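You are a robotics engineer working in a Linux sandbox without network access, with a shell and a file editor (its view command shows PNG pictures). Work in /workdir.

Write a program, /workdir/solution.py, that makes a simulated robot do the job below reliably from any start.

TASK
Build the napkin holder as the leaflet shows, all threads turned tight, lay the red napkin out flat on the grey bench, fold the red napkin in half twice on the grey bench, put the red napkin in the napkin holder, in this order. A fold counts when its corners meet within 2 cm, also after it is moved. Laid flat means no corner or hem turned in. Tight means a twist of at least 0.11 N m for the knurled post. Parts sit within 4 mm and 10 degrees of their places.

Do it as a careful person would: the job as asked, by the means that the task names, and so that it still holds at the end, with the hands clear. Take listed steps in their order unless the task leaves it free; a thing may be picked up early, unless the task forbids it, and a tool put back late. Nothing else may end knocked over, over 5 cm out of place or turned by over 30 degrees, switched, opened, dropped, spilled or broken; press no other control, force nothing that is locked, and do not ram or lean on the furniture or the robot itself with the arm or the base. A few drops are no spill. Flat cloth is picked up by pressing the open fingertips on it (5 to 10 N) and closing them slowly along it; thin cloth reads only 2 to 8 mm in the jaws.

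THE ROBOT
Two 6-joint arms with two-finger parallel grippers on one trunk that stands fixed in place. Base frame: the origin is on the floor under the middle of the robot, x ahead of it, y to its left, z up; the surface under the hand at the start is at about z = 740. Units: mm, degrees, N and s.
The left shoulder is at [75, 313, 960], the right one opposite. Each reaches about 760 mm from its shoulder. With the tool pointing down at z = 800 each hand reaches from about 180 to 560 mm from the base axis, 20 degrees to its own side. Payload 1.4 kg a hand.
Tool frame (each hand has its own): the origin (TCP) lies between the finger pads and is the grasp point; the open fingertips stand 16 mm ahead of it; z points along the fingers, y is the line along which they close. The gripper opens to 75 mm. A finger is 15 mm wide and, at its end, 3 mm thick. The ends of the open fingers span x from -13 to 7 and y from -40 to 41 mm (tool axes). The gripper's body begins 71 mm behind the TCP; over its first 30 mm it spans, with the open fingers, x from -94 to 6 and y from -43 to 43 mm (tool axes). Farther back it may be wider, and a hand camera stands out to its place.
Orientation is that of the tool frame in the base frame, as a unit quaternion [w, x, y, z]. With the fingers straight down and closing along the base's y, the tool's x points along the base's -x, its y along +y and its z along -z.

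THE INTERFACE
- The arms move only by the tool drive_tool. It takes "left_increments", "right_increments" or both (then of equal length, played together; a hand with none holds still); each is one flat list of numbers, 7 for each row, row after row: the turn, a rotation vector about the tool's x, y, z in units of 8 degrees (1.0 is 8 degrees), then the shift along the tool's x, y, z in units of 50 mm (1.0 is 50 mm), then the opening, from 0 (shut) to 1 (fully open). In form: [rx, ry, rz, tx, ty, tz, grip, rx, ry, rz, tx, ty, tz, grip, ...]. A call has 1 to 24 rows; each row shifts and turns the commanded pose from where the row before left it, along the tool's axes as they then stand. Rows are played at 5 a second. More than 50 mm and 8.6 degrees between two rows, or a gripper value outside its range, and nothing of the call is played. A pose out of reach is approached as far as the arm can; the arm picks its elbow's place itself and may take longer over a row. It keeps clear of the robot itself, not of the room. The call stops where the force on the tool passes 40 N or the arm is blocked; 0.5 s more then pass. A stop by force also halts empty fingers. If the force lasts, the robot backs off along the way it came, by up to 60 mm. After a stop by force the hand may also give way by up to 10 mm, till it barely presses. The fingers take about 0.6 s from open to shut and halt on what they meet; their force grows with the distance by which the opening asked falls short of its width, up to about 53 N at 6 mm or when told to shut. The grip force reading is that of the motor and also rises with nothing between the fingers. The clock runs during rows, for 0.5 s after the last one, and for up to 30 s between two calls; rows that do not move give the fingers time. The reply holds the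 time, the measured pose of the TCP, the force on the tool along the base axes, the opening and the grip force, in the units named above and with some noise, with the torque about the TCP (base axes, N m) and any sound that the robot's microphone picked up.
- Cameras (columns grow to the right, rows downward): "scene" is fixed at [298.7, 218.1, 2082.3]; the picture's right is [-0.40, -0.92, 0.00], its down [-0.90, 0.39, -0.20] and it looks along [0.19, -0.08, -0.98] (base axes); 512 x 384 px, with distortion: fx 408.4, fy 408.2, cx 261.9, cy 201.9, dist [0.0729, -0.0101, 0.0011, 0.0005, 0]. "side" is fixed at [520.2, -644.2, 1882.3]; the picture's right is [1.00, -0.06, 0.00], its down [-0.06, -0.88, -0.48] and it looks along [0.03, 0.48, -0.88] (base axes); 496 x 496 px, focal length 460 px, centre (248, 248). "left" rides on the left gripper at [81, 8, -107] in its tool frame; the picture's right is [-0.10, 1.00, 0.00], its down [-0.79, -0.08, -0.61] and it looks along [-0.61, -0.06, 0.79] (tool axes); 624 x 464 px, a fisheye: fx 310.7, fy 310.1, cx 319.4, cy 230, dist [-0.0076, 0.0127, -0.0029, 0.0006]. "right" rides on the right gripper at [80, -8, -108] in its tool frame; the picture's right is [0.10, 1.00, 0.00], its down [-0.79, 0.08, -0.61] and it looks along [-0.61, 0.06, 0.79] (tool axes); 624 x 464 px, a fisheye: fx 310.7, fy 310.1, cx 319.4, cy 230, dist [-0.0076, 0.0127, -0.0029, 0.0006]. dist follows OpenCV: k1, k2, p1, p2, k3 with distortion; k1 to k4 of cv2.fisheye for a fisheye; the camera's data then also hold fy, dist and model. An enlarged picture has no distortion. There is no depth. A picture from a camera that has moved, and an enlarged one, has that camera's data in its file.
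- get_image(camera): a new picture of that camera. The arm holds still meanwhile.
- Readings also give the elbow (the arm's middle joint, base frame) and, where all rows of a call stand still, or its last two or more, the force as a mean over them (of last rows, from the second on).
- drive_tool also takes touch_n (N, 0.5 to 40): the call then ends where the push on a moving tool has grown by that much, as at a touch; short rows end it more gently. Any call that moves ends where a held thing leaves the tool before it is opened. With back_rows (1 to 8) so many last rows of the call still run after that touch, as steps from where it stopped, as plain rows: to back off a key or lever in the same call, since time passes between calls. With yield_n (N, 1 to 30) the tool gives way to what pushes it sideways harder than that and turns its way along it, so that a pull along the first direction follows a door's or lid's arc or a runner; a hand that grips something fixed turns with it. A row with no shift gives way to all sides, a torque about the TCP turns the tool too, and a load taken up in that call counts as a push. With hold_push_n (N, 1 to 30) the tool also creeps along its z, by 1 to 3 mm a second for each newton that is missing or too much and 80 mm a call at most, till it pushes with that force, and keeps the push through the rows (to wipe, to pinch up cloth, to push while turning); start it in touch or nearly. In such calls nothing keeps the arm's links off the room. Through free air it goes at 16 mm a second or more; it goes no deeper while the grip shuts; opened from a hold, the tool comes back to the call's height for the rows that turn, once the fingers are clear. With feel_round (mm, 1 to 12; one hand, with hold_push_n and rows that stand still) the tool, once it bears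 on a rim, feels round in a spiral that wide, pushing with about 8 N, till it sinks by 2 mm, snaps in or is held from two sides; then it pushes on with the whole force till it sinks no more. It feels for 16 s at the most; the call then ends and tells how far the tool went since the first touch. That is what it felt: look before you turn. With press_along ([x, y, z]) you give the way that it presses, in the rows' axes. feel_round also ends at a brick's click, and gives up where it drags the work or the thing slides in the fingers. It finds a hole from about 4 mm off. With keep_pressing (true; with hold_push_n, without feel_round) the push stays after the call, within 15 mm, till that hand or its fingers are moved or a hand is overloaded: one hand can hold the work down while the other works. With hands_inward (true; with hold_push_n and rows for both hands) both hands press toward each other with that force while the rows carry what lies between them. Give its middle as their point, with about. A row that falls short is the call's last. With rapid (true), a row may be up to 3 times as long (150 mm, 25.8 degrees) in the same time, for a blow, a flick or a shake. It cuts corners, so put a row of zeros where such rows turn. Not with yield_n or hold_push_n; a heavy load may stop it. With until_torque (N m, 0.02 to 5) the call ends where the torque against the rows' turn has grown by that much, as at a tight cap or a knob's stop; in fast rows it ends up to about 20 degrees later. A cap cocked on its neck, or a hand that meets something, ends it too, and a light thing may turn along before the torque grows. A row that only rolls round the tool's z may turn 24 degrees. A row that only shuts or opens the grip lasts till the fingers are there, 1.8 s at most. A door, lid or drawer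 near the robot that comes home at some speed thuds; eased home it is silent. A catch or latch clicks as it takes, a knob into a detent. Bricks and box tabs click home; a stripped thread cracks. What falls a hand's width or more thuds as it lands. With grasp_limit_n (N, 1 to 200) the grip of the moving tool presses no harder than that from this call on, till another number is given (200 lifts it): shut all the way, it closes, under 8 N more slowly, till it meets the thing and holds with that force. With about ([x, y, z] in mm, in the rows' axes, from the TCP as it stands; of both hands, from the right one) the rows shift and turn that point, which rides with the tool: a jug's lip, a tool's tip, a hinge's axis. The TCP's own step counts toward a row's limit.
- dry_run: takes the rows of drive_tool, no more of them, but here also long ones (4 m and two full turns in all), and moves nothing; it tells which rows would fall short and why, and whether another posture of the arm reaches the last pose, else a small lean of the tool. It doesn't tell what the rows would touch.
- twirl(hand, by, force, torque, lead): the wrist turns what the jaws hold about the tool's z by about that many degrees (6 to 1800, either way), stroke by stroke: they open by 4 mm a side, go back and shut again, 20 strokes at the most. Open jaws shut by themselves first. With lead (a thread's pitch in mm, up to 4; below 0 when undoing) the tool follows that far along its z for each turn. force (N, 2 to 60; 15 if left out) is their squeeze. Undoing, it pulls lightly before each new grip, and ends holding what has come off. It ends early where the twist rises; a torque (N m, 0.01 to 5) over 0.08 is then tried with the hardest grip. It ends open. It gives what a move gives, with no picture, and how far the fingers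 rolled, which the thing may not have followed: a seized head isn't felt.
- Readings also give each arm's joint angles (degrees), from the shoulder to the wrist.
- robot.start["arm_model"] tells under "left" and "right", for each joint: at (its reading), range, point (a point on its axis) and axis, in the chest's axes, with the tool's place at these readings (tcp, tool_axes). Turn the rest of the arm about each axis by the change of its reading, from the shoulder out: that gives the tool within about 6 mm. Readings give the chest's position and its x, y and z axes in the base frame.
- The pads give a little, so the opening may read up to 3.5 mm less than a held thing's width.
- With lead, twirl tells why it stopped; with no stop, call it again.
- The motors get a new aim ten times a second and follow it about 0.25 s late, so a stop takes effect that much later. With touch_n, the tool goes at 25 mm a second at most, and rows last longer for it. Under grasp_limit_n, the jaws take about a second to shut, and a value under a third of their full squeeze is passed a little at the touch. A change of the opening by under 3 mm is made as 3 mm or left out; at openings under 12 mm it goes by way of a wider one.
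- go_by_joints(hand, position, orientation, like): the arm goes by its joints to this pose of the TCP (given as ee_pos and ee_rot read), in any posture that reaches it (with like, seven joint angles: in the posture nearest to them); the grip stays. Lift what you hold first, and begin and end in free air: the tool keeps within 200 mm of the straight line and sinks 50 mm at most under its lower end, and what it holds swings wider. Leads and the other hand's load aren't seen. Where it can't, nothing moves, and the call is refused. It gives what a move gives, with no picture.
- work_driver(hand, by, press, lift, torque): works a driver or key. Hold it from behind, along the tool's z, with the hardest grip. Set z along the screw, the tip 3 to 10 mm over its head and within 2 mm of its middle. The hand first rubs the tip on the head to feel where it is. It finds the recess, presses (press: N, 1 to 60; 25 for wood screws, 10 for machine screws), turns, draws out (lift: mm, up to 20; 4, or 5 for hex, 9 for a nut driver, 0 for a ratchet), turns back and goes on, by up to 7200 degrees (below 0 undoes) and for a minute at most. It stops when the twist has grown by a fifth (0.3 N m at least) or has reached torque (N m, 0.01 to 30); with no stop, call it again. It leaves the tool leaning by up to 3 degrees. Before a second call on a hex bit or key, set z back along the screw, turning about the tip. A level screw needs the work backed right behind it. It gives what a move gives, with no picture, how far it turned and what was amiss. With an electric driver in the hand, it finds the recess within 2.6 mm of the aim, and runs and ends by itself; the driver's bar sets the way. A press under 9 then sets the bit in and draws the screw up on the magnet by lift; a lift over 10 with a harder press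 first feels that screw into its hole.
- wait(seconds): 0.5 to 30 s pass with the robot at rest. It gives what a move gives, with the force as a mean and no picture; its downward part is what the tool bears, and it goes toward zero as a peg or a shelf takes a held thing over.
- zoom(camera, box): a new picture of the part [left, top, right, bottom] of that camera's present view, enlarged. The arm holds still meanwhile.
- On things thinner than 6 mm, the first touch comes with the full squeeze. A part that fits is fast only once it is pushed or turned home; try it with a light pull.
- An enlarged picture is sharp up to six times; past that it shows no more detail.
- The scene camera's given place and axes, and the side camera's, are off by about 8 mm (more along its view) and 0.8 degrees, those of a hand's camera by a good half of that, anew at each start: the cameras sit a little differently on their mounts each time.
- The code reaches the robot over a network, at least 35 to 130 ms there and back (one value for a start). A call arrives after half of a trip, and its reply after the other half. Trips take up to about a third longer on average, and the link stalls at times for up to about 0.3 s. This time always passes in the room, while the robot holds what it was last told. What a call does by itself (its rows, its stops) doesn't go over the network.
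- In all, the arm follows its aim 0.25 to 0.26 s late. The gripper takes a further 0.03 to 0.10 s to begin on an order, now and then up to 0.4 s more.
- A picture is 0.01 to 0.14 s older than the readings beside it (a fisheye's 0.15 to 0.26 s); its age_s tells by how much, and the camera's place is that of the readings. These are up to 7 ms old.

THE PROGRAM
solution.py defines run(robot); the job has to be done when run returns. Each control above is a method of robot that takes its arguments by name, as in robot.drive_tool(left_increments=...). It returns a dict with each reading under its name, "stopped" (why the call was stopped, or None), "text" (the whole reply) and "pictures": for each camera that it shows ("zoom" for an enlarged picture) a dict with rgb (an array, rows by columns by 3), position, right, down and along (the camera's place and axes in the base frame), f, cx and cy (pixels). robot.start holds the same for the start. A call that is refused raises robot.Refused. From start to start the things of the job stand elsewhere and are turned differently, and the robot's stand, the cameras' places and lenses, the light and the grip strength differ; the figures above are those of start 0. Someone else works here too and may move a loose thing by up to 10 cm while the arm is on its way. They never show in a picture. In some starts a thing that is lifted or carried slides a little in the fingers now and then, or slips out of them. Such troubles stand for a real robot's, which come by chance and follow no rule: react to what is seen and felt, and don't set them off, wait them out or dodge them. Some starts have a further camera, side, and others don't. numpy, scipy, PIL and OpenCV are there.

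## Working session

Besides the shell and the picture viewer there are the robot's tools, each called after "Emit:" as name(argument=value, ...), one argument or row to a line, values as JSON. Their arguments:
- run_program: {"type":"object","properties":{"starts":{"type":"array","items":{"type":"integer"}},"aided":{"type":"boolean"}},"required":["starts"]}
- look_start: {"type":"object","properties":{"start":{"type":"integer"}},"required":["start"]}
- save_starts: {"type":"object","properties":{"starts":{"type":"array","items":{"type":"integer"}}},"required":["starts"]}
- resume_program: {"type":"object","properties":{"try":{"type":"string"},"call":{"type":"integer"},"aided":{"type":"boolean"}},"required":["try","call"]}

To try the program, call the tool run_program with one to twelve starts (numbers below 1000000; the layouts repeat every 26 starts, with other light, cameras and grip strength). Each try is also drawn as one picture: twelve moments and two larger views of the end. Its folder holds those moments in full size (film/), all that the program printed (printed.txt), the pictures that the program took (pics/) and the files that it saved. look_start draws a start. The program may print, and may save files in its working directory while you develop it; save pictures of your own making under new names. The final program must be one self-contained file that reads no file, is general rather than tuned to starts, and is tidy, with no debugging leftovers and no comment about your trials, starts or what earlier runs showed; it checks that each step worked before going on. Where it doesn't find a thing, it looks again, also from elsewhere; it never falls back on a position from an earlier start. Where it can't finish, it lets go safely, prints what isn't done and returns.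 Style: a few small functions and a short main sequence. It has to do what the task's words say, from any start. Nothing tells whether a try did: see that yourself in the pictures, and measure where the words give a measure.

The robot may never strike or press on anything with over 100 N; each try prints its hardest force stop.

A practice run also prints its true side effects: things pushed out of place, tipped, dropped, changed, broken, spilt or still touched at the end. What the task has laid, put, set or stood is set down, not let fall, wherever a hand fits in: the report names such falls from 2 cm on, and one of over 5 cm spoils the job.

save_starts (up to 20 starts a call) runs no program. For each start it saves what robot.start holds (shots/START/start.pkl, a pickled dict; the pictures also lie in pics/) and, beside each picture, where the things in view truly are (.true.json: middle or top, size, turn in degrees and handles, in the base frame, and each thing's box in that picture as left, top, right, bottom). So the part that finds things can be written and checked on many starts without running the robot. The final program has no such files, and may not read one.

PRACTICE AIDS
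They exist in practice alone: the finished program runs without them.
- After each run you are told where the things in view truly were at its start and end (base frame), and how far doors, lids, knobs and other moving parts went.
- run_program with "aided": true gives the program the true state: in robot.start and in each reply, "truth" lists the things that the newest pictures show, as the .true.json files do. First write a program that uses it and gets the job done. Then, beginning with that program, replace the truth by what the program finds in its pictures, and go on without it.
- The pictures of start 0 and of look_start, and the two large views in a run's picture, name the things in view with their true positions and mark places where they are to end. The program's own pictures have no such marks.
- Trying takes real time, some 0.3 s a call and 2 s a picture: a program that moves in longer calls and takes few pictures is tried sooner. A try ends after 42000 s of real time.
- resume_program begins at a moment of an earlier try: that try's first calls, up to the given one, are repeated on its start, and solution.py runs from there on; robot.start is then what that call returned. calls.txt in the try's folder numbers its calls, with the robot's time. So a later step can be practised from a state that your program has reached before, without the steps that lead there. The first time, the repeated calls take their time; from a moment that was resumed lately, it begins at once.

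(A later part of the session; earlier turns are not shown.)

View /workdir/a.png

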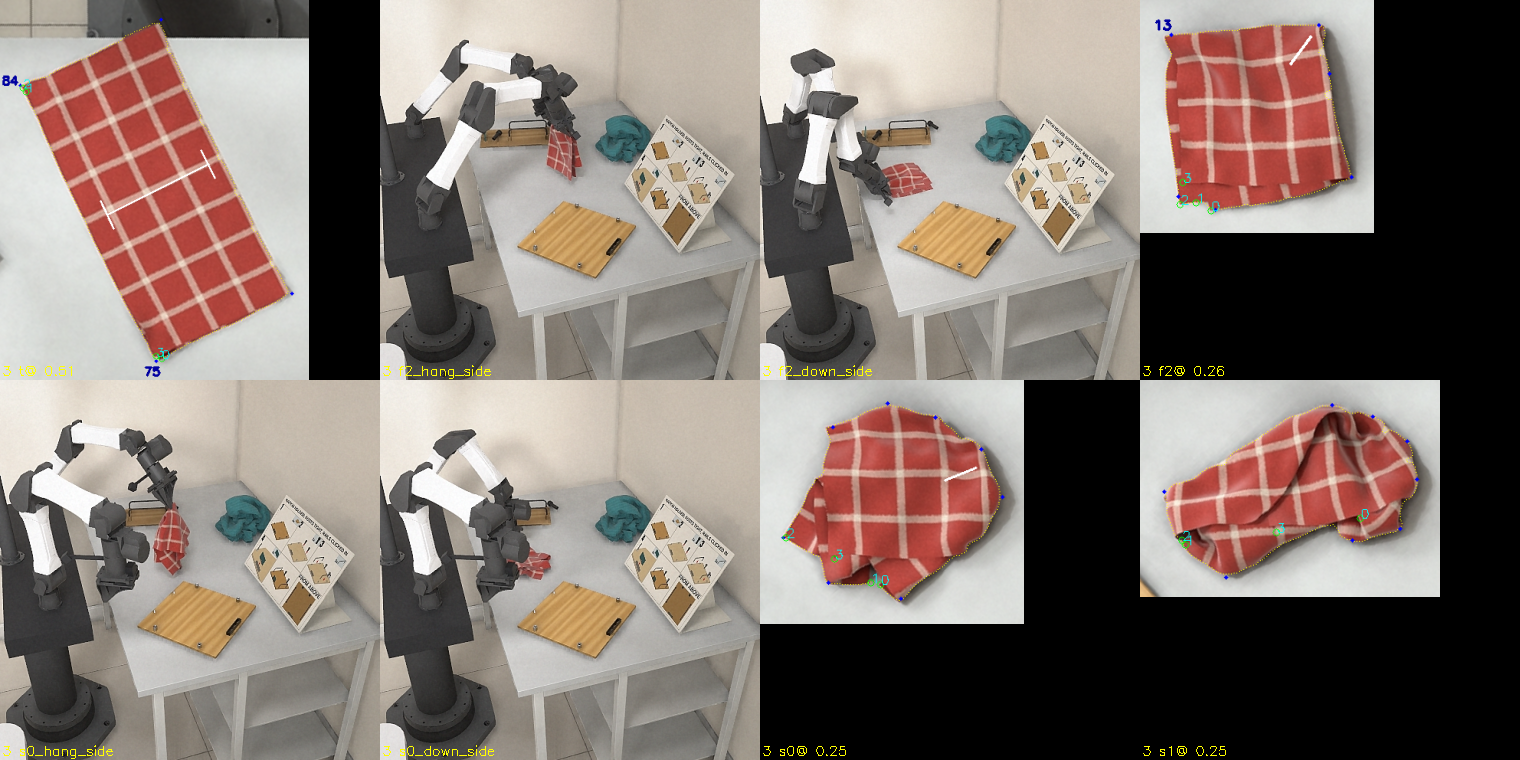

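```bash
cd /workdir; grep -n "^def \|^class " src/f_assemble.py src/d_survey.py src/e_parts.py | cut -c1-110; sed -n '/^def dragged/,/^def first_to_take/p' src/f_assemble.py | head -120; cat dev/built.py
```

```text
src/f_assemble.py:12:def backed(tools, by):
src/f_assemble.py:16:def seat_margins(room, part, grips):
src/f_assemble.py:25:def seating_grips(room, part):
src/f_assemble.py:34:def gaps_beside(kind, grasp, width, numbers):
src/f_assemble.py:42:def plan_meeting(room, giver, part, grasp, width, numbers, merits):
src/f_assemble.py:74:def pick_margins(room, hand, part, without=()):
src/f_assemble.py:90:def choose_pick(room, hand, part, wanted):
src/f_assemble.py:110:def run_in(hand, tool, opening):
src/f_assemble.py:118:def close_on(room, hand, part, number, opening):
src/f_assemble.py:129:def lift_out(room, hand, part, in_stands):
src/f_assemble.py:150:def swung(rail, view):
src/f_assemble.py:171:def check_grasp(room, hand):
src/f_assemble.py:190:def grounded(room, part, view):
src/f_assemble.py:197:def look_closely(room, part, view):
src/f_assemble.py:207:def take(room, hand, part, number, opening):
src/f_assemble.py:218:def pick_up(room, part):
src/f_assemble.py:239:def first_to_take(room, part):
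src/f_assemble.py:250:def release(room, hand, spare=10.0):
src/f_assemble.py:256:def put_down(room, hand):
src/f_assemble.py:279:def pass_on(room, part):
src/f_assemble.py:309:def sight_holder(room, view, hiding=(), reaches=NEAR_SEARCH):
src/f_assemble.py:322:def watch(room, part, seat):
src/f_assemble.py:335:def sight_seat(room, part):
src/f_assemble.py:360:def held_well(hand):
src/f_assemble.py:366:def over_seat(room, part):
src/f_assemble.py:386:def hover(room, part, seat, height):
src/f_assemble.py:395:def probes(kind):
src/f_assemble.py:403:def push_in(room, part, seat, depth):
src/f_assemble.py:427:def stands_in(room, part):
src/f_assemble.py:436:def strokes(hand, seat):
src/f_assemble.py:444:def screw_on(room, part, seat):
src/f_assemble.py:474:def click_in(room, part, seat):
src/f_assemble.py:493:def slot_in(room, part, seat):
src/f_assemble.py:508:def workable(room, holder, spare):
src/f_assemble.py:524:def lane(room, holder):
src/f_assemble.py:529:def dragged(holder, point, by):
src/f_assemble.py:536:def plan_drag(room):
src/f_assemble.py:556:def drag_holder(room):
src/f_assemble.py:574:def fit_step(room, part):
src/f_assemble.py:596:def find_again(room, part):
src/f_assemble.py:607:def persist(room, what, step, recover, most=10):
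src/f_assemble.py:626:def build_holder(room):
src/d_survey.py:8:class Plan:
src/d_survey.py:26:def best_rectangle(plan, score, half, band, yaws):
src/d_survey.py:41:def within(points, centre, half):
src/d_survey.py:45:def find_bench(view):
src/d_survey.py:54:def bench_colours(plan, bench):
src/d_survey.py:60:def own_hand(view, camera):
src/d_survey.py:65:def oriented(view, guess, turns, mark, look, before):
src/d_survey.py:78:def sight_boards(room):
src/d_survey.py:98:def find_boards(room):
src/d_survey.py:111:def calibrate_mount(hand, views):
src/d_survey.py:119:class Calibration:
src/d_survey.py:171:def varied_lookouts(room, hand, point, distances, count):
src/d_survey.py:184:def survey(room):
src/e_parts.py:5:def grips_along(place, width, spins=(0,), leans=(0,), depth=4.0):
src/e_parts.py:11:class Kind:
src/e_parts.py:27:def post_kind():
src/e_parts.py:39:def rail_wire():
src/e_parts.py:48:def rail_kind():
src/e_parts.py:58:def plate_kind():
src/e_parts.py:71:class Part:
src/e_parts.py:86:def list_parts(room):
src/e_parts.py:97:def shaded(plan, view, balls):
src/e_parts.py:107:def bench_plan(room, view, z, cell):
src/e_parts.py:117:def disc(radius):
src/e_parts.py:121:def heap_blocks(plan, mask, height):
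src/e_parts.py:132:def find_clutter(room):
src/e_parts.py:146:def template(kind, lying, ray, cell):
src/e_parts.py:158:def likeness(room, plan, look):
src/e_parts.py:168:def spots(room, part, view):
src/e_parts.py:189:def bedded(room, kind, where):
src/e_parts.py:204:def screens(room, view, camera, but):
src/e_parts.py:213:def outskirts(part, margin):
src/e_parts.py:217:def enlarge(room, view, part, margin):
src/e_parts.py:221:def match(room, part, near, mm, degrees, axes=np.eye(4)):
src/e_parts.py:242:def measure(room, part, view, mm, degrees, axes=np.eye(4), least=0.62):
src/e_parts.py:251:def sight_board(room, view):
src/e_parts.py:260:def right_way_up(view, plate):
src/e_parts.py:266:def spot(room, part, view, whole):
src/e_parts.py:281:def search(room, part):
src/e_parts.py:304:def place_holder(room, seen):
src/e_parts.py:311:def place_board(room, board):
src/e_parts.py:318:def relocate(room):
def dragged(holder, point, by):
    """Where the holder ends when one point of it is dragged."""
    lever = point - at(holder)
    swing = np.degrees(np.cross(lever, by)[2] / (lever[:2] @ lever[:2] + 170 ** 2))
    return pose(point + by) @ turn(Z, swing) @ pose(-point) @ holder


def plan_drag(room):
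    """The socket grip, in the holder's frame, and the shortest drag that bring the holder within reach and make room for the napkin."""
    hand = room.rig.right
    sockets = box((-SOCKET_X, SOCKET_X), (-SOCKET_Y, SOCKET_Y), (HOLDER_TOP + 4,))
    for width, far, way, socket in itertools.product((LANE + 20, LANE - 20, 0), range(20, 181, 15), (180, 160, 200, 140, 220, 120, 240, 100, 260, 80, 280, 0), sockets):
        by = far * turn(Z, way)[:3, 0]
        holder = dragged(room.holder, carry(room.holder, socket), by)
        rim = carry(holder, box(*[np.linspace(-HOLDER_HALF, HOLDER_HALF, 5)] * 2, (8,)))
        free = within(rim, room.bench, BENCH_SIZE / 2 + 25).all() and all(block.distance(rim).min() > -10 for block in room.heap)
        if free and lane(room, holder) > width and workable(room, holder, 22):
            tools = pose(carry(room.holder, socket)) @ attitudes((0, 15)) @ shift(z=-16)
            slack = np.min([hand.slack(t) for t in (tools, backed(tools, LOOK_BACK), moved(tools, by), moved(backed(tools, 45), by))], 0)
            tools = tools[slack > 4]
            tools = tools[room.clearance(hand, tools, 32, other=False) > 1] if len(tools) else tools
            if len(tools):
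                inward = unit(at(room.holder) - carry(room.holder, socket))
                return inv(room.holder) @ tools[np.argmax(-tools[:, :3, 0] @ inward - 10 * tools[:, 2, 2])], by
    raise Failed("the holder cannot be brought within reach")


def drag_holder(room):
    """Pull the holder along by one of its sockets."""
    hand = room.rig.right
    grip, by = plan_drag(room)
    print("   drag", at(grip), by)
    travel(room, hand, backed(room.holder @ grip, LOOK_BACK), 50)
    tool = sight_holder(room, hand.picture())[0].value @ grip
    run_in(hand, tool, 32)
    if 11 < hand.jaws(0) < 20:
        for goal in hand.line(moved(hand.pose, by), 20, hand.pose) + [moved(hand.pose, by)]:
            hand.go(hand.corrected(goal, 0.9, 70), 12)
        place_holder(room, dragged(room.holder, carry(tool, (0, 0, 16)), (at(hand.pose) - at(tool)) * [1, 1, 0]))
        hand.go(hand.pose)
    release(room, hand, 16)
    hand.go(backed(hand.aim, 30), opening=50)
    sight_holder(room, hand.picture(), reaches=WIDE_SEARCH)


def fit_step(room, part):
    """Take the next step with a part, from whichever hand has it."""
    left, right = room.rig.hands
    if not workable(room, room.holder, -4 if right.part or left.part else 4):
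        if right.part:
            put_down(room, right)
        drag_holder(room)
    elif not left.part and not right.part:
        pick_up(room, first_to_take(room, part))
    elif part not in (left.part, right.part):
        put_down(room, left if left.part else right)
    elif left.part:
        pass_on(room, part)
    elif not held_well(right):
        put_down(room, right)
    else:
        room.rig.heard = ""
        part.fast = {POST: screw_on, RAIL: click_in, PLATE: slot_in}[part.kind](room, part, over_seat(room, part))
        place_holder(room, room.holder)
    return part.fast


def find_again(room, part):
    """Look anew at the bench and at the part; a held one that gives trouble is laid down, to be taken afresh."""
    relocate(room)
    for hand in room.rig.hands:
        if hand.part and check_grasp(room, hand) and room.mishaps % 3:
            return
        if hand.part:
            return put_down(room, hand)
    search(room, part)


def persist(room, what, step, recover, most=10):
    """Take steps till one tells that the thing is done; after a mishap, recover first."""
    room.mishaps, amiss = 0, False
    for _ in range(3 * most):
        try:
            if amiss:
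                recover()
            amiss = False
            if step():
                return
        except Mishap as mishap:
            print(f"Trying again: {mishap}.")
            room.mishaps, amiss = room.mishaps + 1, True
        if room.mishaps > most:
            break
        checkpoint(room, what)
    raise Failed(f"I could not {what}")


def build_holder(room):
    """Fit the parts in the leaflet's order."""
    list_parts(room)
    for part in room.parts[:2]:
        persist(room, "find both posts", lambda: search(room, part) or True, lambda: relocate(room), 3)
    if lane(room, room.holder) < LANE:
        persist(room, "make room", lambda: drag_holder(room) or True, lambda: relocate(room))
    for part in room.parts:
        persist(room, f"fit a {part.kind.name}", lambda: fit_step(room, part), lambda: find_again(room, part))
from util import *
import glob,re
BUILT={4:('052',464),2:('052',459),13:('052',575),0:('052',519),20:('053',463),1:('053',576),3:('053',849),5:('053',507),6:('053',549),9:('050',498),10:('054',470),12:('054',478),17:('054',527),22:('054',558),23:('055',605),25:('055',568),15:('056',430),11:('057',477),7:('057',486),8:('058',581),14:('058',984),19:('058',589),16:('058',553),21:('058',492),24:('058',490)}
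def built(i):
    r,n=BUILT[i]; room=ck(f'{r}_start{i}',n); room.mishaps=0; room.chance=np.random.default_rng(0); return room
def floor_map(room,k=0.35):
    pts=np.dstack(np.meshgrid(np.arange(100,950,1/k),np.arange(-760,720,1/k),[745.],indexing='ij'))
    im=np.full(pts.shape,255,np.uint8); im[within(pts,room.bench,BENCH_SIZE/2)]=200
    im[within(pts,room.holder,HOLDER_HALF)]=(220,170,90); im[within(pts,room.board,BOARD_HALF)]=(200,150,70)
    for b in room.heap: im[b.distance(pts)<0]=(220,90,90)
    for b in room.clutter: im[b.distance(pts)<0]=(60,160,160) if b.half[2]<100 else (90,90,200)
    for x in (270,640): im[int((x-100)*k)]=0
    return im
if __name__=='__main__':
    ims=[];lab=[]
    for i in sorted(BUILT):
        try: ims.append(floor_map(built(i),0.25)); lab.append(str(i))
        except Exception as e: print(i,repr(e))
    mont(ims,'/workdir/a.png',5,1,lab)
```

```bash
cd /workdir && sed -n 505,528p src/f_assemble.py; sed -n 300,326p src/e_parts.py; sed -n 306,321p src/f_assemble.py; ./py - <<'EOF'
from built import *
ims=[];lab=[]
for i in sorted(BUILT):
    r=built(i); r.heap=[]; k=0.22; im=floor_map(r,k)
    for p in r.parts:
        for b in (p.balls if hasattr(p,'balls') else []):
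            q=carry(p.pose,b[:3]); 
            try: im[int((q[0]-100)*k),int((q[1]+760)*k)]=(0,0,0)
            except: pass
    ims.append(im); lab.append(f'{i} {at(r.holder)[:2].round().astype(int).tolist()} {heading(r.holder[:,0]):.0f}')
mont(ims,'/workdir/a.png',5,1,lab)
EOF
```

```text
LANE = 435.0


def workable(room, holder, spare):
    """Whether the right hand reaches all the empty seats of the holder at this pose, with some mm to spare."""
    hand = room.rig.right
    holder = moved(holder, spare * unit((at(holder) - shoulder(hand.side)) * [1, 1, 0]))
    for part in room.parts:
        if part.kind is POST and not part.fast:
            if len(strokes(hand, holder @ part.seat)) < 8:
                return False
        elif not part.fast:
            tools = ((holder @ part.seat @ part.kind.turns)[:, None] @ part.kind.grips[:part.kind.last]).reshape(-1, 4, 4)
            good = (np.minimum(hand.slack(tools), hand.slack(moved(tools, 45 * Z))) > 3) & (tools[:, 2, 2] < -0.7)
            if not np.any(good & (trunk_gap(hand, tools, hand_balls(16)) > 5)):
                return False
    return True


def lane(room, holder):
    """The width of bench that is left for the napkin between the holder and the board."""
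    return carry(inv(room.bench) @ room.board, BOARD[0].points)[:, 1].min() - carry(inv(room.bench) @ holder, HOLDER[0].points)[:, 1].max()


    part.pose = last
    raise Mishap(f"a {part.kind.name} is nowhere to be seen")


def place_holder(room, seen):
    room.holder = flat_pose(*at(seen)[:2], heading(seen[:3, 0]))
    for part in room.parts:
        if part.fast:
            part.pose = room.holder @ part.seat


def place_board(room, board):
    room.board = board
    for part in room.parts:
        if part.on_board:
            part.pose = board @ part.stand


def relocate(room):
    """Look anew at the whole bench, where things may have been moved."""
    holder, board = find_boards(room)
    if np.any(np.array(apart(holder, room.holder)) > (8, 2)):
        place_holder(room, holder)
    if np.any(np.array(apart(board, room.board)) > (8, 2.5)):
        place_board(room, board)
    park(room, *room.rig.hands)
    find_clutter(room)

# ---------------------------------------------------------------- seating the parts

def sight_holder(room, view, hiding=(), reaches=NEAR_SEARCH):
    """The holder's pose as a hand's camera sees it, and that sight."""
    camera, holder = [view.tool, view.hand.mount], Unknown(room.holder, (reaches[0] / 3,) * 2 + (2,), (0.5, 0.5, reaches[0] / 10))
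    hiding = own_hand(view, camera) + [([holder, p.seat], p.kind.solids) for p in room.parts if p.fast] + list(hiding)
    sight = Sight(view, camera, [holder], HOLDER, hiding)
    share = fit([sight], [holder], reaches)
    trace(sight, f"holder {share:.2f}")
    if share < 0.55:
        raise Mishap("the holder is not where it was")
    place_holder(room, holder.value)
    return holder, sight
```

View /workdir/a.png

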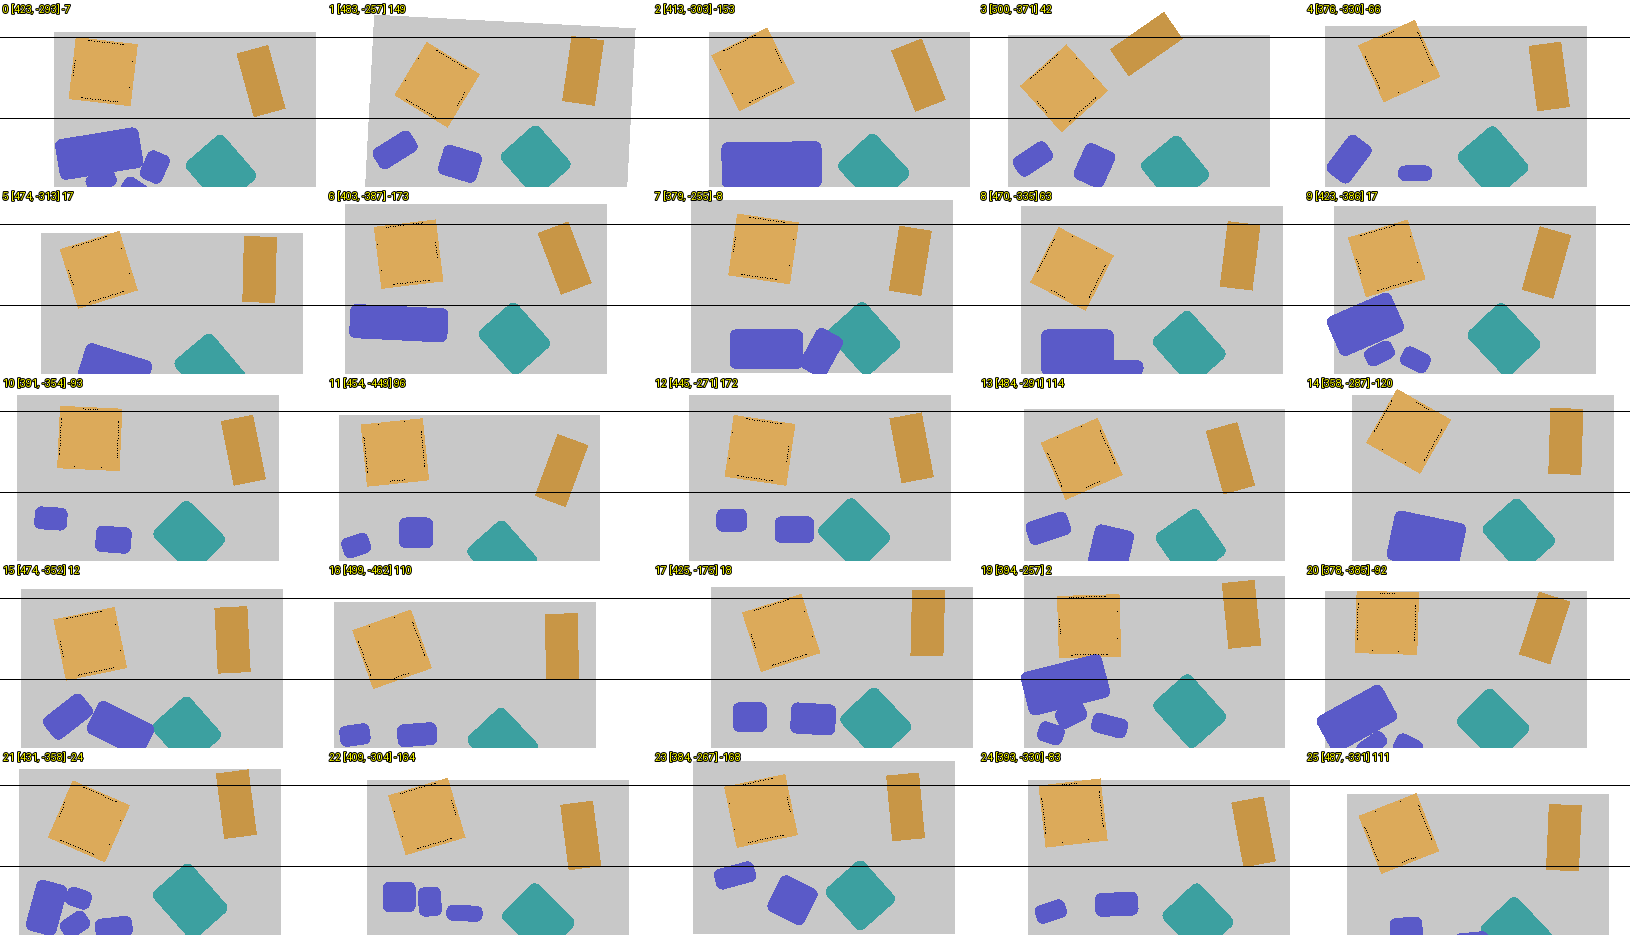

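```bash
cd /workdir && sed -n 1,60p dev/util.py | cut -c1-220; cat dev/vc.py | cut -c1-200 | head -20
```

```text
import json,pickle,sys
sys.path.insert(0,'/workdir/dev')
from lib import *
from PIL import Image
from mont import mont
np.set_printoptions(precision=2,suppress=True,linewidth=170)
def loadpic(path):
    d=json.load(open(path.replace('.png','.json'))); d['rgb']=np.array(Image.open(path).convert('RGB')); return View(d)
def calls(run):
    f=open(f'/workdir/runs/{run}/calls.pkl','rb'); out=[]
    while True:
        try: out.append(pickle.load(f))
        except EOFError: return out
def save(p,rgb): Image.fromarray(rgb).save(p)
def shot(i): return pickle.load(open(f'/workdir/shots/{i}/start.pkl','rb'))
def truth(i): return json.load(open(f'/workdir/shots/{i}/pics/000_scene.true.json'))['things']
def readpose(r,h):
    w,x,y,z=r[h+'_ee_rot']; return pose(r[h+'_ee_pos'],Rotation.from_quat([x,y,z,w]).as_matrix())
def draw(sights,scale=1,crop=False):
    v=sights[0].view; im=cv2.resize(v.rgb,None,fx=scale,fy=scale,interpolation=cv2.INTER_CUBIC); U=[]
    for s in sights:
        p=s.contour(4.0)[0]; U.append(v.pixels(p))
        for u in v.pixels(p): cv2.circle(im,tuple(int(a*16) for a in (u+.5)*scale-.5),12,(255,0,255),-1,cv2.LINE_AA,4)
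        if hasattr(s,'rays'):
            ok=np.abs(s.misses())<2.5*s.noise
            for u,o in zip(v.pixels(s.rays),ok): cv2.circle(im,tuple(int(a*16) for a in (u+.5)*scale-.5),12,(0,255,0) if o else (255,0,0),-1,cv2.LINE_AA,4)
    if crop and len(np.concatenate(U)):
        U=np.concatenate(U)*scale; a=np.maximum(U.min(0)-25,0).astype(int); b=(U.max(0)+25).astype(int); im=im[a[1]:b[1],a[0]:b[0]]
    return im
def handviews(run):
    """(hand, view, last reading) for each hand picture"""
    out=[];last=None
    for n,a,r in calls(run):
        if 'left_ee_pos' in r: last=r
        if n=='get_image' and a['camera'] in('left','right'): out.append((a['camera'],View(r['pictures'][a['camera']]),last))
    return out
def sildist(solids,T,rays):
    d=[(rays@s.placed(T).outline()[2].T).max(1) for s in solids if s.look]
    return np.min(d,0)
def refine_shape(P,sigma,groups,iters=3):
    """groups: list of (unknowns,[(sight,shapefn)]); joint GN with Schur complement"""
    P0=P.copy();P=P.copy()
    for it in range(iters):
        A=np.diag(1/sigma**2);b=(P-P0)/sigma**2;keep=[];allr=[]
        for us,ss in groups:
            def f(P): return np.concatenate([sildist(fn(P),s.relation(),s.rays)*s.view.focal[0]/s.noise for s,fn in ss])
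            r=f(P);allr.append(r);w=1/(1+(r/2)**2)**2
            Jp=np.array([(f(P+0.02*e)-r)/0.02 for e in np.eye(len(P))]);Ju=[]
            for u in us:
                for k in range(6):
                    u.step[k]+=.005;Ju.append((f(P)-r)/.005);u.step[k]-=.005
            Ju=np.array(Ju);st=np.concatenate([u.step for u in us])
            C=np.linalg.inv((Ju*w)@Ju.T+np.eye(len(st)));B=(Jp*w)@Ju.T;g=(Ju*w)@r+st
            A+=(Jp*w)@Jp.T-B@C@B.T;b+=(Jp*w)@r-B@C@g;keep.append((us,C,B,g))
        dP=-np.linalg.solve(A,b);P+=dP
        for us,C,B,g in keep:
            for u,d in zip(us,(-C@(g+B.T@dP)).reshape(-1,6)): u.step+=d
        print('med',np.median(np.abs(np.concatenate(allr))),P)
    return P
def kept(run,name):
import os
from util import *
def cl(run,name):
    v=kept(run,name); low,high=v.on_level(box((0,v.size[0]-1),(0,v.size[1]-1),(0,))[:,:2],742).min(0)[:2],v.on_level(box((0,v.size[0]-1),(0,v.size[1]-1),(0,))[:,:2],742).max(0)[:2]
    c=Cloth(Plan(v,742,np.maximum(low,(120,-800)),np.minimum(high,(900,600)),1.0),v.grey); c.tc=(np.array(v.truth[0]['own_corners'])+v.off)[:,:2] if v.truth else []; c.open=v.truth[0]['lies_open'] if 
    c.marks=getattr(v,'marks',[])
    return c
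def drawcloth(c,extra=(),scale=1.0,pad=40):
    im=c.plan.rgb.copy(); P=lambda p: tuple(int(round(v)) for v in c.plan.cells(p)[::-1])
    for p in c.outline[::3]: im[P(p)[::-1]]=(255,255,0)
    for t in c.tips:
        cv2.circle(im,P(t.place),2,(0,0,255),-1)
        if t.true>0.05: cv2.putText(im,'%d'%(t.true*100),P(t.place-14*unit(t.ways.sum(0))+[4,-10]),0,.5,(0,0,160),2)
    for i,p in enumerate(extra): cv2.circle(im,P(p),4,(0,255,0),1); cv2.putText(im,str(i),P(p),0,.5,(0,255,255),1)
    for a,b in getattr(c,'marks',[]): cv2.line(im,P(a),P(b),(255,255,255),2)
    u=c.plan.cells(c.outline); a=np.maximum(u.min(0)-pad,0).astype(int); b=(u.max(0)+pad).astype(int)
    return cv2.resize(im[a[0]:b[0],a[1]:b[1]],None,fx=scale,fy=scale,interpolation=cv2.INTER_CUBIC)
```

```bash
cd /workdir && cat > dev/midtest.py <<'EOF'
from vc import *
import glob,lib
def measure(hand,view,cloth,place,closing,drawn,first,n):
    tip=carry(hand.pose,FINGERTIPS)[:2]; steps=first+np.arange(50*n)
    aside=np.arange(0,16,2)[:,None]*square_to(closing)*np.sign(square_to(closing)@(cloth.centre-place)); pulls=[]
    for way in (closing,-closing):
        px=view.project(np.pad(strip(tip,way,steps,aside),[(0,0),(0,0),(0,1)],constant_values=CLOTH_Z))
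        seen=stripe_wave(redness(np.log(sample(view.rgb,px)+20.)),steps); pl=stripe_wave(cloth.read(cloth.red,strip(place,way,steps+drawn,aside)),steps)
        pulls.append(drawn+wave_shift(pl/seen))
    return f'{(pulls[0]-pulls[1])/2:5.1f}/{np.mean(pulls):3.0f}'
for r in sys.argv[1:]:
    run=f'{r}_start3'; n0=[int(f.split('_')[-1][:-4]) for f in glob.glob(f'/workdir/runs/{run}/ck_*.pkl')]; room=ck(run,min(n0)); c=cl(run,'t')
    pin=[((a+b)/2,unit(b-a)) for a,b in c.marks[1:]]; seen=set()
    for name,a,rep in calls(run):
        if 'left_ee_pos' in rep:
            for h in room.rig.hands: h.update(rep)
        if name=='get_image' and a['camera'] in('left','right'):
            h=getattr(room.rig,a['camera']); tip=carry(h.pose,FINGERTIPS); p,cl_=pin[h is room.rig.right]
            if tip[2]>750 or norm(tip[:2]-p)>30 or (h.name,h.width) in seen: continue
            seen.add((h.name,h.width)); v=h.mounted(View(rep['pictures'][h.name])); d=25 if h.width<12 else 5
            print(r,h.name[0],f'w{h.width:4.1f} lean {np.degrees(np.arccos(-h.pose[2,2])):2.0f}',' | '.join(measure(h,v,c,p,cl_,d,f+h.width/2,n) for f,n in ((42,2),(30,1),(20,1),(14,1))))
EOF
./py dev/midtest.py 066 068 069 070 071 072 073 074 2>&1 | tail -40
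```

```text
066 l w42.2 lean  1  -0.6/ -1 |  -0.6/  1 |  -0.7/  1 |  -1.1/  0
066 l w 2.0 lean  0   1.0/ 16 |   0.4/ 17 |  -0.3/ 17 |  -0.4/ 16
066 r w 2.4 lean 44   3.7/ 13 |   3.9/ 15 |   1.4/ 15 |   0.3/ 15
068 l w42.2 lean  1   0.5/ -1 |   0.6/  1 |   0.7/  1 |   0.4/  0
068 l w 2.0 lean  1   0.1/ 17 |  -0.9/ 19 |  -1.2/ 19 |  -1.1/ 18
069 l w55.8 lean  1   0.1/ -1 |   0.5/  0 |   0.4/  0 |   0.4/  1
069 l w 2.4 lean  1   0.4/ 34 |  -1.2/ 36 |  -3.5/ 37 |  -4.5/ 37
070 l w55.8 lean  1  -0.9/ -2 |  -0.3/ -0 |  -0.4/  0 |  -0.3/  0
070 l w10.2 lean  0  -7.9/ 25 |  -7.7/ 25 |  -9.0/ 24 |  -9.8/ 24
071 l w59.8 lean  1   0.3/ -1 |   0.8/  0 |   0.7/  1 |   0.7/  1
071 l w 6.8 lean  0  -5.7/ 37 |  -4.8/ 37 |  -4.8/ 37 |  -5.3/ 37
072 l w66.0 lean  1  -0.8/ -2 |  -0.0/ -0 |  -0.2/  0 |   0.4/ -0
072 l w 9.9 lean  1  -6.2/ 40 |  -4.6/ 40 |  -4.9/ 40 |  -5.0/ 40
073 l w55.8 lean  1  -0.5/ -1 |  -0.0/  0 |  -0.2/  0 |  -0.2/  1
073 l w10.9 lean  0  -8.2/ 24 |  -7.9/ 23 |  -9.2/ 23 |  -9.9/ 24
074 l w52.0 lean 10   2.8/ -0 |   2.6/  1 |   3.0/  1 |   2.9/  1
074 l w 1.7 lean 10   1.0/ 16 |  -0.0/ 17 |   0.1/ 16 |  -0.3/ 14
074 r w70.0 lean 30  -2.6/-11 |   1.0/ -4 |   3.9/ -1 |   6.5/ -0
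074 r w 2.7 lean 32   5.4/ 30 |   1.2/ 35 |   0.2/ 35 |   3.1/ 30
074 r w69.4 lean 30  13.2/  7 |  11.2/  4 |  13.8/ -0 |  16.1/ -1
074 r w 2.4 lean 31  11.4/ 37 |   3.4/ 37 |   3.3/ 39 |  14.0/ 30
074 r w70.4 lean 31  -8.3/-10 |  -7.9/ -9 | -15.6/ -0 | -18.3/  5
074 r w 3.1 lean 30  -9.8/ 10 |   1.3/ 38 |   1.4/ 37 |  17.0/ 30
```

```bash
cd /workdir && ./py - <<'EOF'
from sub import sub
sub('g_cloth.py','''    view, tip = hand.picture(), carry(hand.pose, FINGERTIPS)[:2]
    first = 40 + hand.width / 4
    steps = first + np.arange(STRIPES * (1 + (first + drawn < 78)))''','''    view, tip, steps = hand.picture(), carry(hand.pose, FINGERTIPS)[:2], 27 + hand.width / 2 + np.arange(STRIPES)''')
s=open('/workdir/src/h_handling.py').read()
a=s.index('def take_pleats('); b=s.index('def let_go(')
new='''def take_pleats(rig, cloth, targets):
    """Pinch, and pinch anew where the jaws are empty, jammed, or off the middle that they are to hold; returns the corrections of all hands, or of none."""
    shifts = {hand: np.zeros(3) for hand in targets}
    for attempt, tilt in enumerate((1.5, 3.0, 0.0, 1.5)):
        tools = {hand: moved(tool @ pose(FINGERTIPS) @ turn(X, tilt * np.sign(tool[:2, 1] @ pinch.closing) * (not pinch.even)) @ pose(-FINGERTIPS), 4 * Z)
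                 for hand, (tool, pinch) in targets.items()}
        sweep(rig, {hand: [moved(tool, shifts[hand])] for hand, tool in tools.items()}, 20)
        rig.settle({hand: moved(tool, shifts[hand]) for hand, tool in tools.items()}, 2.0, 1)
        for hand, (tool, pinch) in targets.items():
            if pinch.even and (attempt or pinch.late):
                miss = off_middle(hand, cloth, pinch, 5)
                print("   before", hand.name, round(miss, 1))
                shifts[hand] = shifts[hand] + np.r_[pinch.closing, 0] * ((carry(hand.pose - tool, FINGERTIPS) - shifts[hand])[:2] @ pinch.closing - miss)
            elif pinch.exact:
                shifts[hand] = seen_shift(hand, cloth, pinch.place, shifts[hand])
        if any(hand.slack(moved(tool, shifts[hand])) < 0 for hand, tool in tools.items()):
            break
        rig.settle({hand: moved(tool, shifts[hand]) for hand, tool in tools.items()}, 1.3, 3)
        press_and_slide(rig, {hand: [*np.arange(pinch.opening, 11, -5), 0, 0] for hand, (_, pinch) in targets.items()})
        print("   pinched", tilt, [(hand.name, hand.width) for hand in tools])
        for hand, (_, pinch) in list(targets.items()):
            miss = off_middle(hand, cloth, pinch, 0.45 * pinch.opening) if pinch.even and hand.width > PLEAT else 0.0
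            print("   after", hand.name, round(miss, 1))
            if hand.width > PLEAT and (not pinch.even or abs(miss) < 5.5 and hand.width < JAM):
                del targets[hand]
            elif hand.width > PLEAT:
                press_and_slide(rig, {hand: [hand.opening, *np.arange(15, pinch.opening, 8)]})
        if not targets:
            return shifts
        let_go(rig, {hand: pinch.opening for hand, (_, pinch) in targets.items()}, 6)
    return {}


def press_and_slide(rig, widths):
    """Press the fingertips on the cloth and move the jaws slowly through the widths, with a jiggle that keeps the joints from sticking."""
    rests = {hand: moved(hand.aim, -6 * Z) for hand in widths}
    pressed = {hand: [hand.pushing(rest, -share * PINCH_PRESS * Z, FINGERTIPS) for share in (0, 0.3, 0.6, 1, 1)] for hand, rest in rests.items()}
    rig.drive({hand: [(tool, widths[hand][0]) for tool in tools] for hand, tools in pressed.items()})
    if rig.drive({hand: [(tools[-1] @ shift(0.6 * (i % 2)), width) for i, width in enumerate(widths[hand][1:])] for hand, tools in pressed.items()}):
        rig.drive({hand: [(tools[-1], hand.width)] * 2 + [(tools[-1], widths[hand][-1])] * 3 for hand, tools in pressed.items()})
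    sweep(rig, {hand: [rest] for hand, rest in rests.items()}, 15)


'''
open('/workdir/src/h_handling.py','w').write(s[:a]+new+s[b:])
sub('h_handling.py','''PINCH_OPENING, PINCH_PRESS, PLEAT = 42.0, 12.0, 1.1  # jaws that are closer than PLEAT hold no pleat''','''PINCH_OPENING, PINCH_PRESS = 42.0, 12.0
PLEAT, JAM = 1.1, 4.5  # closer jaws hold no pleat, and wider ones have jammed on a pleat with a flat top''')
sub('g_cloth.py','''    """By the stripes in the hand's picture, how far along its closing way the jaws stand from the cloth's point that is to be pinched,
    and how far the cloth has been drawn in from each side, which should be about `drawn`."""''','''    """By the stripes in the hand's picture, how far along its closing way the jaws stand from the cloth's point that is to be pinched.
    The cloth has been drawn in from each side by about `drawn`."""''')
sub('g_cloth.py','''        pulls.append(drawn + wave_shift(planned / seen))
    return (pulls[0] - pulls[1]) / 2, np.mean(pulls)''','''        pulls.append(wave_shift(planned / seen))
    return (pulls[0] - pulls[1]) / 2''')
EOF
cat > tests/stow2.py <<'EOF'
@guard
def run(robot):
    room, _ = restore(robot, '074_start3', 109); relink(room); story = []
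    try:
        c = look(room, 't'); tag[0] = 'f2'
        d = plan_fold(room, c, np.array([.5, -.87])); mark(c, d); d.width -= 4; d.play(c)
        c = look(room, 'f2'); story.append(f'f2 {pair_gaps(c.tc)[-1]} {c.rectangle()[1].round()} {offs(d, c.tc)}')
    finally: say(' | '.join(story))
EOF
python3 build.py tests/cloth_common.py tests/stow2.py; grep -n "^def carry" -A4 src/a_geometry.py
```

```text
80:def carry(t, points):
81-    return np.asarray(points, float) @ t[:3, :3].T + t[:3, 3]
82-
83-
84-def at(t):
```

Emit:
resume_program(
  try="074_start3",
  call=109,
  aided=true,
)

```text
start 3: the program ran to its end; ended at 259 s after 69 calls; force stops 0; side effects: none; picture: runs/075_start3/film.png
truly, at the start (base frame, mm): napkin holder middle [508.0, -368.0, 752.0], turned 42.0 degrees; name plate middle [340.0, 391.0, 769.0], turned -103.0 degrees; wire rail middle [527.0, 383.0, 778.0], turned -103.0 degrees; knurled post middle [647.0, 407.0, 751.0], turned 43.0 degrees; wire rail middle [510.0, 315.0, 778.0], turned -103.0 degrees; knurled post middle [386.0, 378.0, 760.0], turned -58.0 degrees; red napkin middle [506.0, -6.0, 759.0], its own corners [[539.0, 16.0, 741.0], [593.0, -76.0, 742.0], [491.0, -103.0, 741.0], [377.0, 105.0, 741.0]], 24% lying open; grey bench top [648.0, -20.0, 740.0], turned -90.0 degrees; napkin holder top [508.0, -368.0, 752.0], turned 42.0 degrees; rail board middle [465.0, 361.0, 755.0], turned -103.0 degrees
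truly, at the end (base frame, mm): napkin holder middle [508.0, -368.0, 752.0], turned 42.0 degrees; name plate middle [340.0, 391.0, 769.0], turned -103.0 degrees; wire rail middle [527.0, 383.0, 778.0], turned -103.0 degrees; knurled post middle [647.0, 407.0, 751.0], turned 43.0 degrees; wire rail middle [510.0, 315.0, 778.0], turned -103.0 degrees; knurled post middle [386.0, 378.0, 760.0], turned -58.0 degrees; red napkin middle [407.0, 35.0, 743.0], its own corners [[598.0, 97.0, 744.0], [308.0, -134.0, 741.0], [303.0, -137.0, 741.0], [596.0, 90.0, 748.0]], 47% lying open; grey bench top [648.0, -20.0, 740.0], turned -90.0 degrees; napkin holder top [508.0, -368.0, 752.0], turned 42.0 degrees; rail board middle [465.0, 361.0, 755.0], turned -103.0 degrees

EXC Mishap('a pinch did not take') ['run:2594', 'run:2692', 'play:2271', 'pinch_up:2336']
```

```bash
cd /workdir && cat runs/075_start3/log.txt | cut -c1-200; ./py dev/pick.py 075 3 420 3/f2_hang_side 3/f2_down_side 3/f2@
```

```text
[checkpoint t: call 111]
t open 0.51 share 0.50: sim 184 real 1 call 111
   plan 18 [('left', [400.0, 94.0], 115, [10, 26, 31]), ('right', [468.0, -41.0], -65, [30, 37, 42])] [317.   0. 742.]
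   seen left [-3  0] 0.9790279 0.8369140625
   pinched 1.5 [('left', 17.0)]
   after left -0.7
   before left 10.5
   pinched 3.0 [('left', 5.8)]
   after left 6.9
   before left 9.4
   pinched 0.0 [('left', 3.1)]
   after left 10.8
   before left 18.3
   pinched 1.5 [('left', 5.1)]
   after left 3.7

Traceback (most recent call last):
  File "solution.py", line 2594, in run
    try: f(_Log(robot))
         ~^^^^^^^^^^^^^
  File "solution.py", line 2692, in run
    d = plan_fold(room, c, np.array([.5, -.87])); mark(c, d); d.width -= 4; d.play(c)
                                                                            ~~~~~~^^^
  File "solution.py", line 2271, in play
    self.shifts = pinch_up(self.room, cloth, {hand: (path[0], self.grips[hand][1]) for hand, path in self.paths(0, 1).items()})
                  ~~~~~~~~^^^^^^^^^^^^^^^^^^^^^^^^^^^^^^^^^^^^^^^^^^^^^^^^^^^^^^^^^^^^^^^^^^^^^^^^^^^^^^^^^^^^^^^^^^^^^^^^^^^^^
  File "solution.py", line 2336, in pinch_up
    raise Mishap("a pinch did not take")
<run_path>.Mishap: a pinch did not take

EXC Mishap('a pinch did not take') ['run:2594', 'run:2692', 'play:2271', 'pinch_up:2336']
```

```bash
cd /workdir && ./py - <<'EOF'
from util import *
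ims=[];lab=[]
for i,(n,a,r) in enumerate(calls('075_start3')):
    if n=='get_image' and a['camera']=='left': ims.append(r['pictures']['left']['rgb'][110:330,180:460]); lab.append(str(i))
    if n=='drive_tool' and 'left_increments' in a and 15<i<34: print(i,len(a['left_increments'])//7,np.round(np.array(a['left_increments'][6::7])*75).tolist(),r['left_grip_width'],r['left_grasp_force'],r['left_ee_pos'],r['left_wrist_force'],r['stopped'])
mont(ims,'/workdir/a.png',4,1.3,lab)
EOF
```

```text
17 5 [0.0, 0.0, 0.0, 0.0, 0.0] 2.4 40.1 [402.8, 92.5, 758.6] [-1.6, 0.8, 3.4] None
18 6 [15.0, 15.0, 23.0, 31.0, 39.0, 47.0] 15.3 0.0 [402.9, 92.4, 758.6] [-1.3, 1.6, 3.5] None
19 6 [15.0, 15.0, 15.0, 47.0, 47.0, 47.0] 15.3 0.0 [402.9, 92.4, 758.6] [-1.5, 0.9, 2.7] None
20 1 [47.0] 47.3 0.1 [404.7, 91.5, 758.5] [-0.6, 0.1, 3.2] None
21 4 [47.0, 52.0, 52.0, 52.0] 52.4 0.1 [404.7, 91.7, 758.9] [0.2, 0.3, 2.4] None
22 1 [52.0] 52.4 0.1 [404.7, 91.9, 758.6] [1.3, -1.2, 3.7] None
23 1 [52.0] 52.4 0.2 [400.9, 94.0, 759.1] [2.8, -2.2, 1.2] None
25 1 [52.0] 52.4 0.1 [394.1, 92.7, 759.3] [5.6, -2.7, 0.2] None
26 1 [52.0] 52.4 0.1 [388.9, 90.7, 759.0] [-0.3, 0.3, 2.8] None
27 1 [52.0] 52.4 0.1 [389.1, 90.8, 759.1] [-2.4, 2.4, 2.2] None
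28 5 [52.0, 52.0, 52.0, 52.0, 52.0] 52.4 0.1 [389.2, 90.6, 758.9] [-0.3, 0.1, 3.5] None
29 10 [47.0, 42.0, 37.0, 32.0, 27.0, 22.0, 17.0, 12.0, 0.0, 0.0] 45.2 0.5 [388.7, 90.3, 758.6] [-2.1, 1.6, 4.6] None
30 5 [45.0, 45.0, 0.0, 0.0, 0.0] 45.2 0.0 [388.7, 90.2, 758.7] [-1.9, 1.9, 4.2] None
31 1 [0.0] 5.8 3.1 [390.0, 89.5, 758.6] [2.6, -1.0, 3.3] None
33 5 [0.0, 0.0, 0.0, 0.0, 0.0] 2.4 50.9 [390.2, 90.0, 758.2] [1.1, 0.7, 4.1] None
```

View /workdir/a.png

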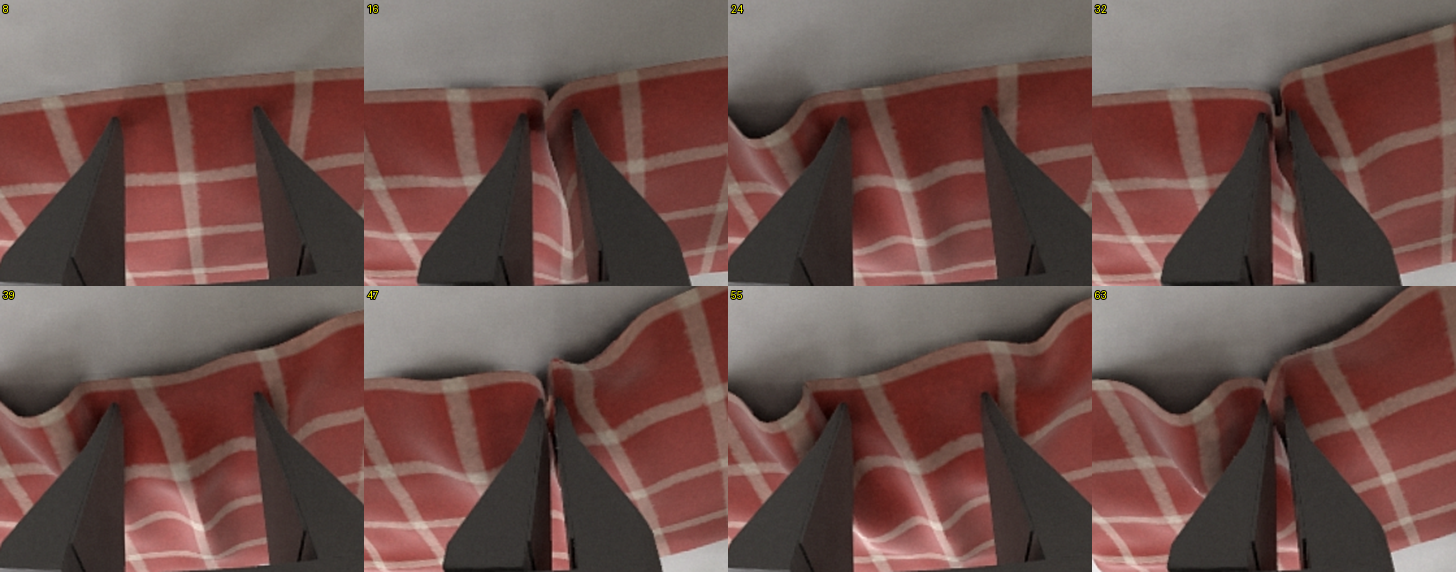

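```bash
cd /workdir && ./py - <<'EOF'
from util import *
for run,rng in (('075_start3',range(10,20)),('074_start3',range(14,60))):
  for i,(n,a,r) in enumerate(calls(run)):
    if n=='drive_tool' and i in rng:
        t=r['text']; k=[l for l in t.split('\n') if 'reach' in l or 'row' in l]
        if k or run[2]=='5': print(run,i,[len(v)//7 for v in a.values()],r['left_grip_width'],r['time'],k)
EOF
```

```text
075_start3 10 [1] 52.0 198.7 []
075_start3 11 [1] 52.0 199.5 []
075_start3 12 [5] 52.0 200.6 ['left hand out of reach, approached as far as the arm can: row 2 (row 2: the arm would meet the other arm; short by 9.0 mm and 1.0 degrees)']
075_start3 13 [10] 46.9 201.4 ['left hand out of reach, approached as far as the arm can: row 1 (row 1: the arm would meet the other arm; short by 39.0 mm and 6.0 degrees)']
075_start3 14 [5] 46.9 202.3 ['left hand out of reach, approached as far as the arm can: row 1 (row 1: the arm would meet the other arm; short by 42.0 mm and 6.0 degrees)']
075_start3 15 [1] 17.0 203.1 []
075_start3 17 [5] 2.4 204.1 ['left hand out of reach, approached as far as the arm can: row 1 (row 1: the arm would meet the other arm; short by 6.0 mm and 0.0 degrees)']
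075_start3 18 [6] 15.3 205.4 ['left hand out of reach, approached as far as the arm can: row 1 (row 1: the arm would meet the other arm; short by 23.0 mm and 3.0 degrees)']
075_start3 19 [6] 15.3 206.3 ['left hand out of reach, approached as far as the arm can: row 1 (row 1: the arm would meet the other arm; short by 24.0 mm and 3.0 degrees)']
074_start3 22 [5] 52.0 199.3 ['left hand out of reach, approached as far as the arm can: row 2 (row 2: the arm would meet the other arm; short by 8.0 mm and 1.0 degrees)']
074_start3 23 [10] 44.9 200.6 ['left hand out of reach, approached as far as the arm can: row 1 (row 1: the arm would meet the other arm; short by 41.0 mm and 7.0 degrees)']
074_start3 24 [5] 44.9 201.5 ['left hand out of reach, approached as far as the arm can: row 1 (row 1: the arm would meet the other arm; short by 42.0 mm and 7.0 degrees)']
074_start3 25 [1] 1.7 202.8 ['left hand out of reach, approached as far as the arm can: row 1 (row 1: the arm would meet the other arm; short by 4.0 mm and 1.0 degrees)']
```

```bash
cd /workdir && grep -n "^def hand_balls" -B2 -A16 src/a_zshapes.py; ./py - <<'EOF'
from util import *
import glob
room=ck('075_start3',111); L,R=room.rig.hands; print(L.offsets,L.base,R.offsets,R.base)
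cs=calls('075_start3')
for i in (11,12):
    for h in (L,R): h.update(cs[i][2])
    for name,(a,b) in (('true',(L.pose,R.pose)),('motor',(L.read,R.read))):
        A,B=place_balls(a,hand_balls(52)),place_balls(b,hand_balls(70))
        D=norm(A[:,None,:3]-B[:,:3])-A[:,None,3]-B[:,3]; k=np.unravel_index(D.argmin(),D.shape)
        print(i,name,D.min().round(1),hand_balls(52)[k[0]],hand_balls(70)[k[1]],at(a),at(b))
print(hands_apart(room.rig,[L.pose],[R.pose]),hands_apart(room.rig,[L.pose],[moved(R.pose,-45*Z)]))
EOF
```

```text
52-
53-@functools.lru_cache(64)
54:def hand_balls(width):
55-    """Balls (centre, radius) that cover the hand and wrist, in the tool's frame."""
56-    balls = []
57-    for z, low, thick in ((14, -7, 3), (7, -12, 4.5), (0, -17, 5.5), (-10, -25, 7.5), (-20, -33, 11.5),
58-                          (-32, -42, 16), (-46, -56, 22), (-60, -92, 25)):
59-        radius = thick / 2
60-        for x in np.linspace(low + radius, 7 - radius, int((7 - low) / max(thick, 7)) + 2):
61-            balls += [(x, s * (width / 2 + radius), z, radius) for s in (1, -1)]
62-    balls += [(x, y, -84, 17) for x in (-76, -44, -12) for y in (-30, 0, 30)]
63-    balls += [(-44, 0, z, 34) for z in (-115, -145)] + [(-44, 0, -180, 46), (-44, 0, -225, 50)]
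64-    balls += [(x, 0, -120, 10) for x in (10, 30, 50, 70)] + [(90, 0, -118, 28)]
65-    return np.array(balls)
[ 0.13  1.14 -0.31 -0.71 -0.43 -1.97] [-5.42  1.35  7.88] [-0.24  0.21 -0.24 -1.01 -1.16  3.07] [-11.15  -9.4    3.11]
11 true 35.4 [-76. -30. -84.  17.] [-79.5  47.5 -60.   12.5] [397.79  93.78 760.73] [467.74 -44.41 797.22]
11 motor 29.8 [-76. -30. -84.  17.] [-79.5  47.5 -60.   12.5] [402.   94.2 759.4] [477.1 -37.4 794. ]
12 true 35.6 [-76. -30. -84.  17.] [-79.5  47.5 -60.   12.5] [397.37  93.39 759.83] [467.84 -44.41 797.22]
12 motor 30.0 [-76. -30. -84.  17.] [-79.5  47.5 -60.   12.5] [401.6  93.8 758.5] [477.2 -37.4 794. ]
34.42524375008761 23.549112351420156
```

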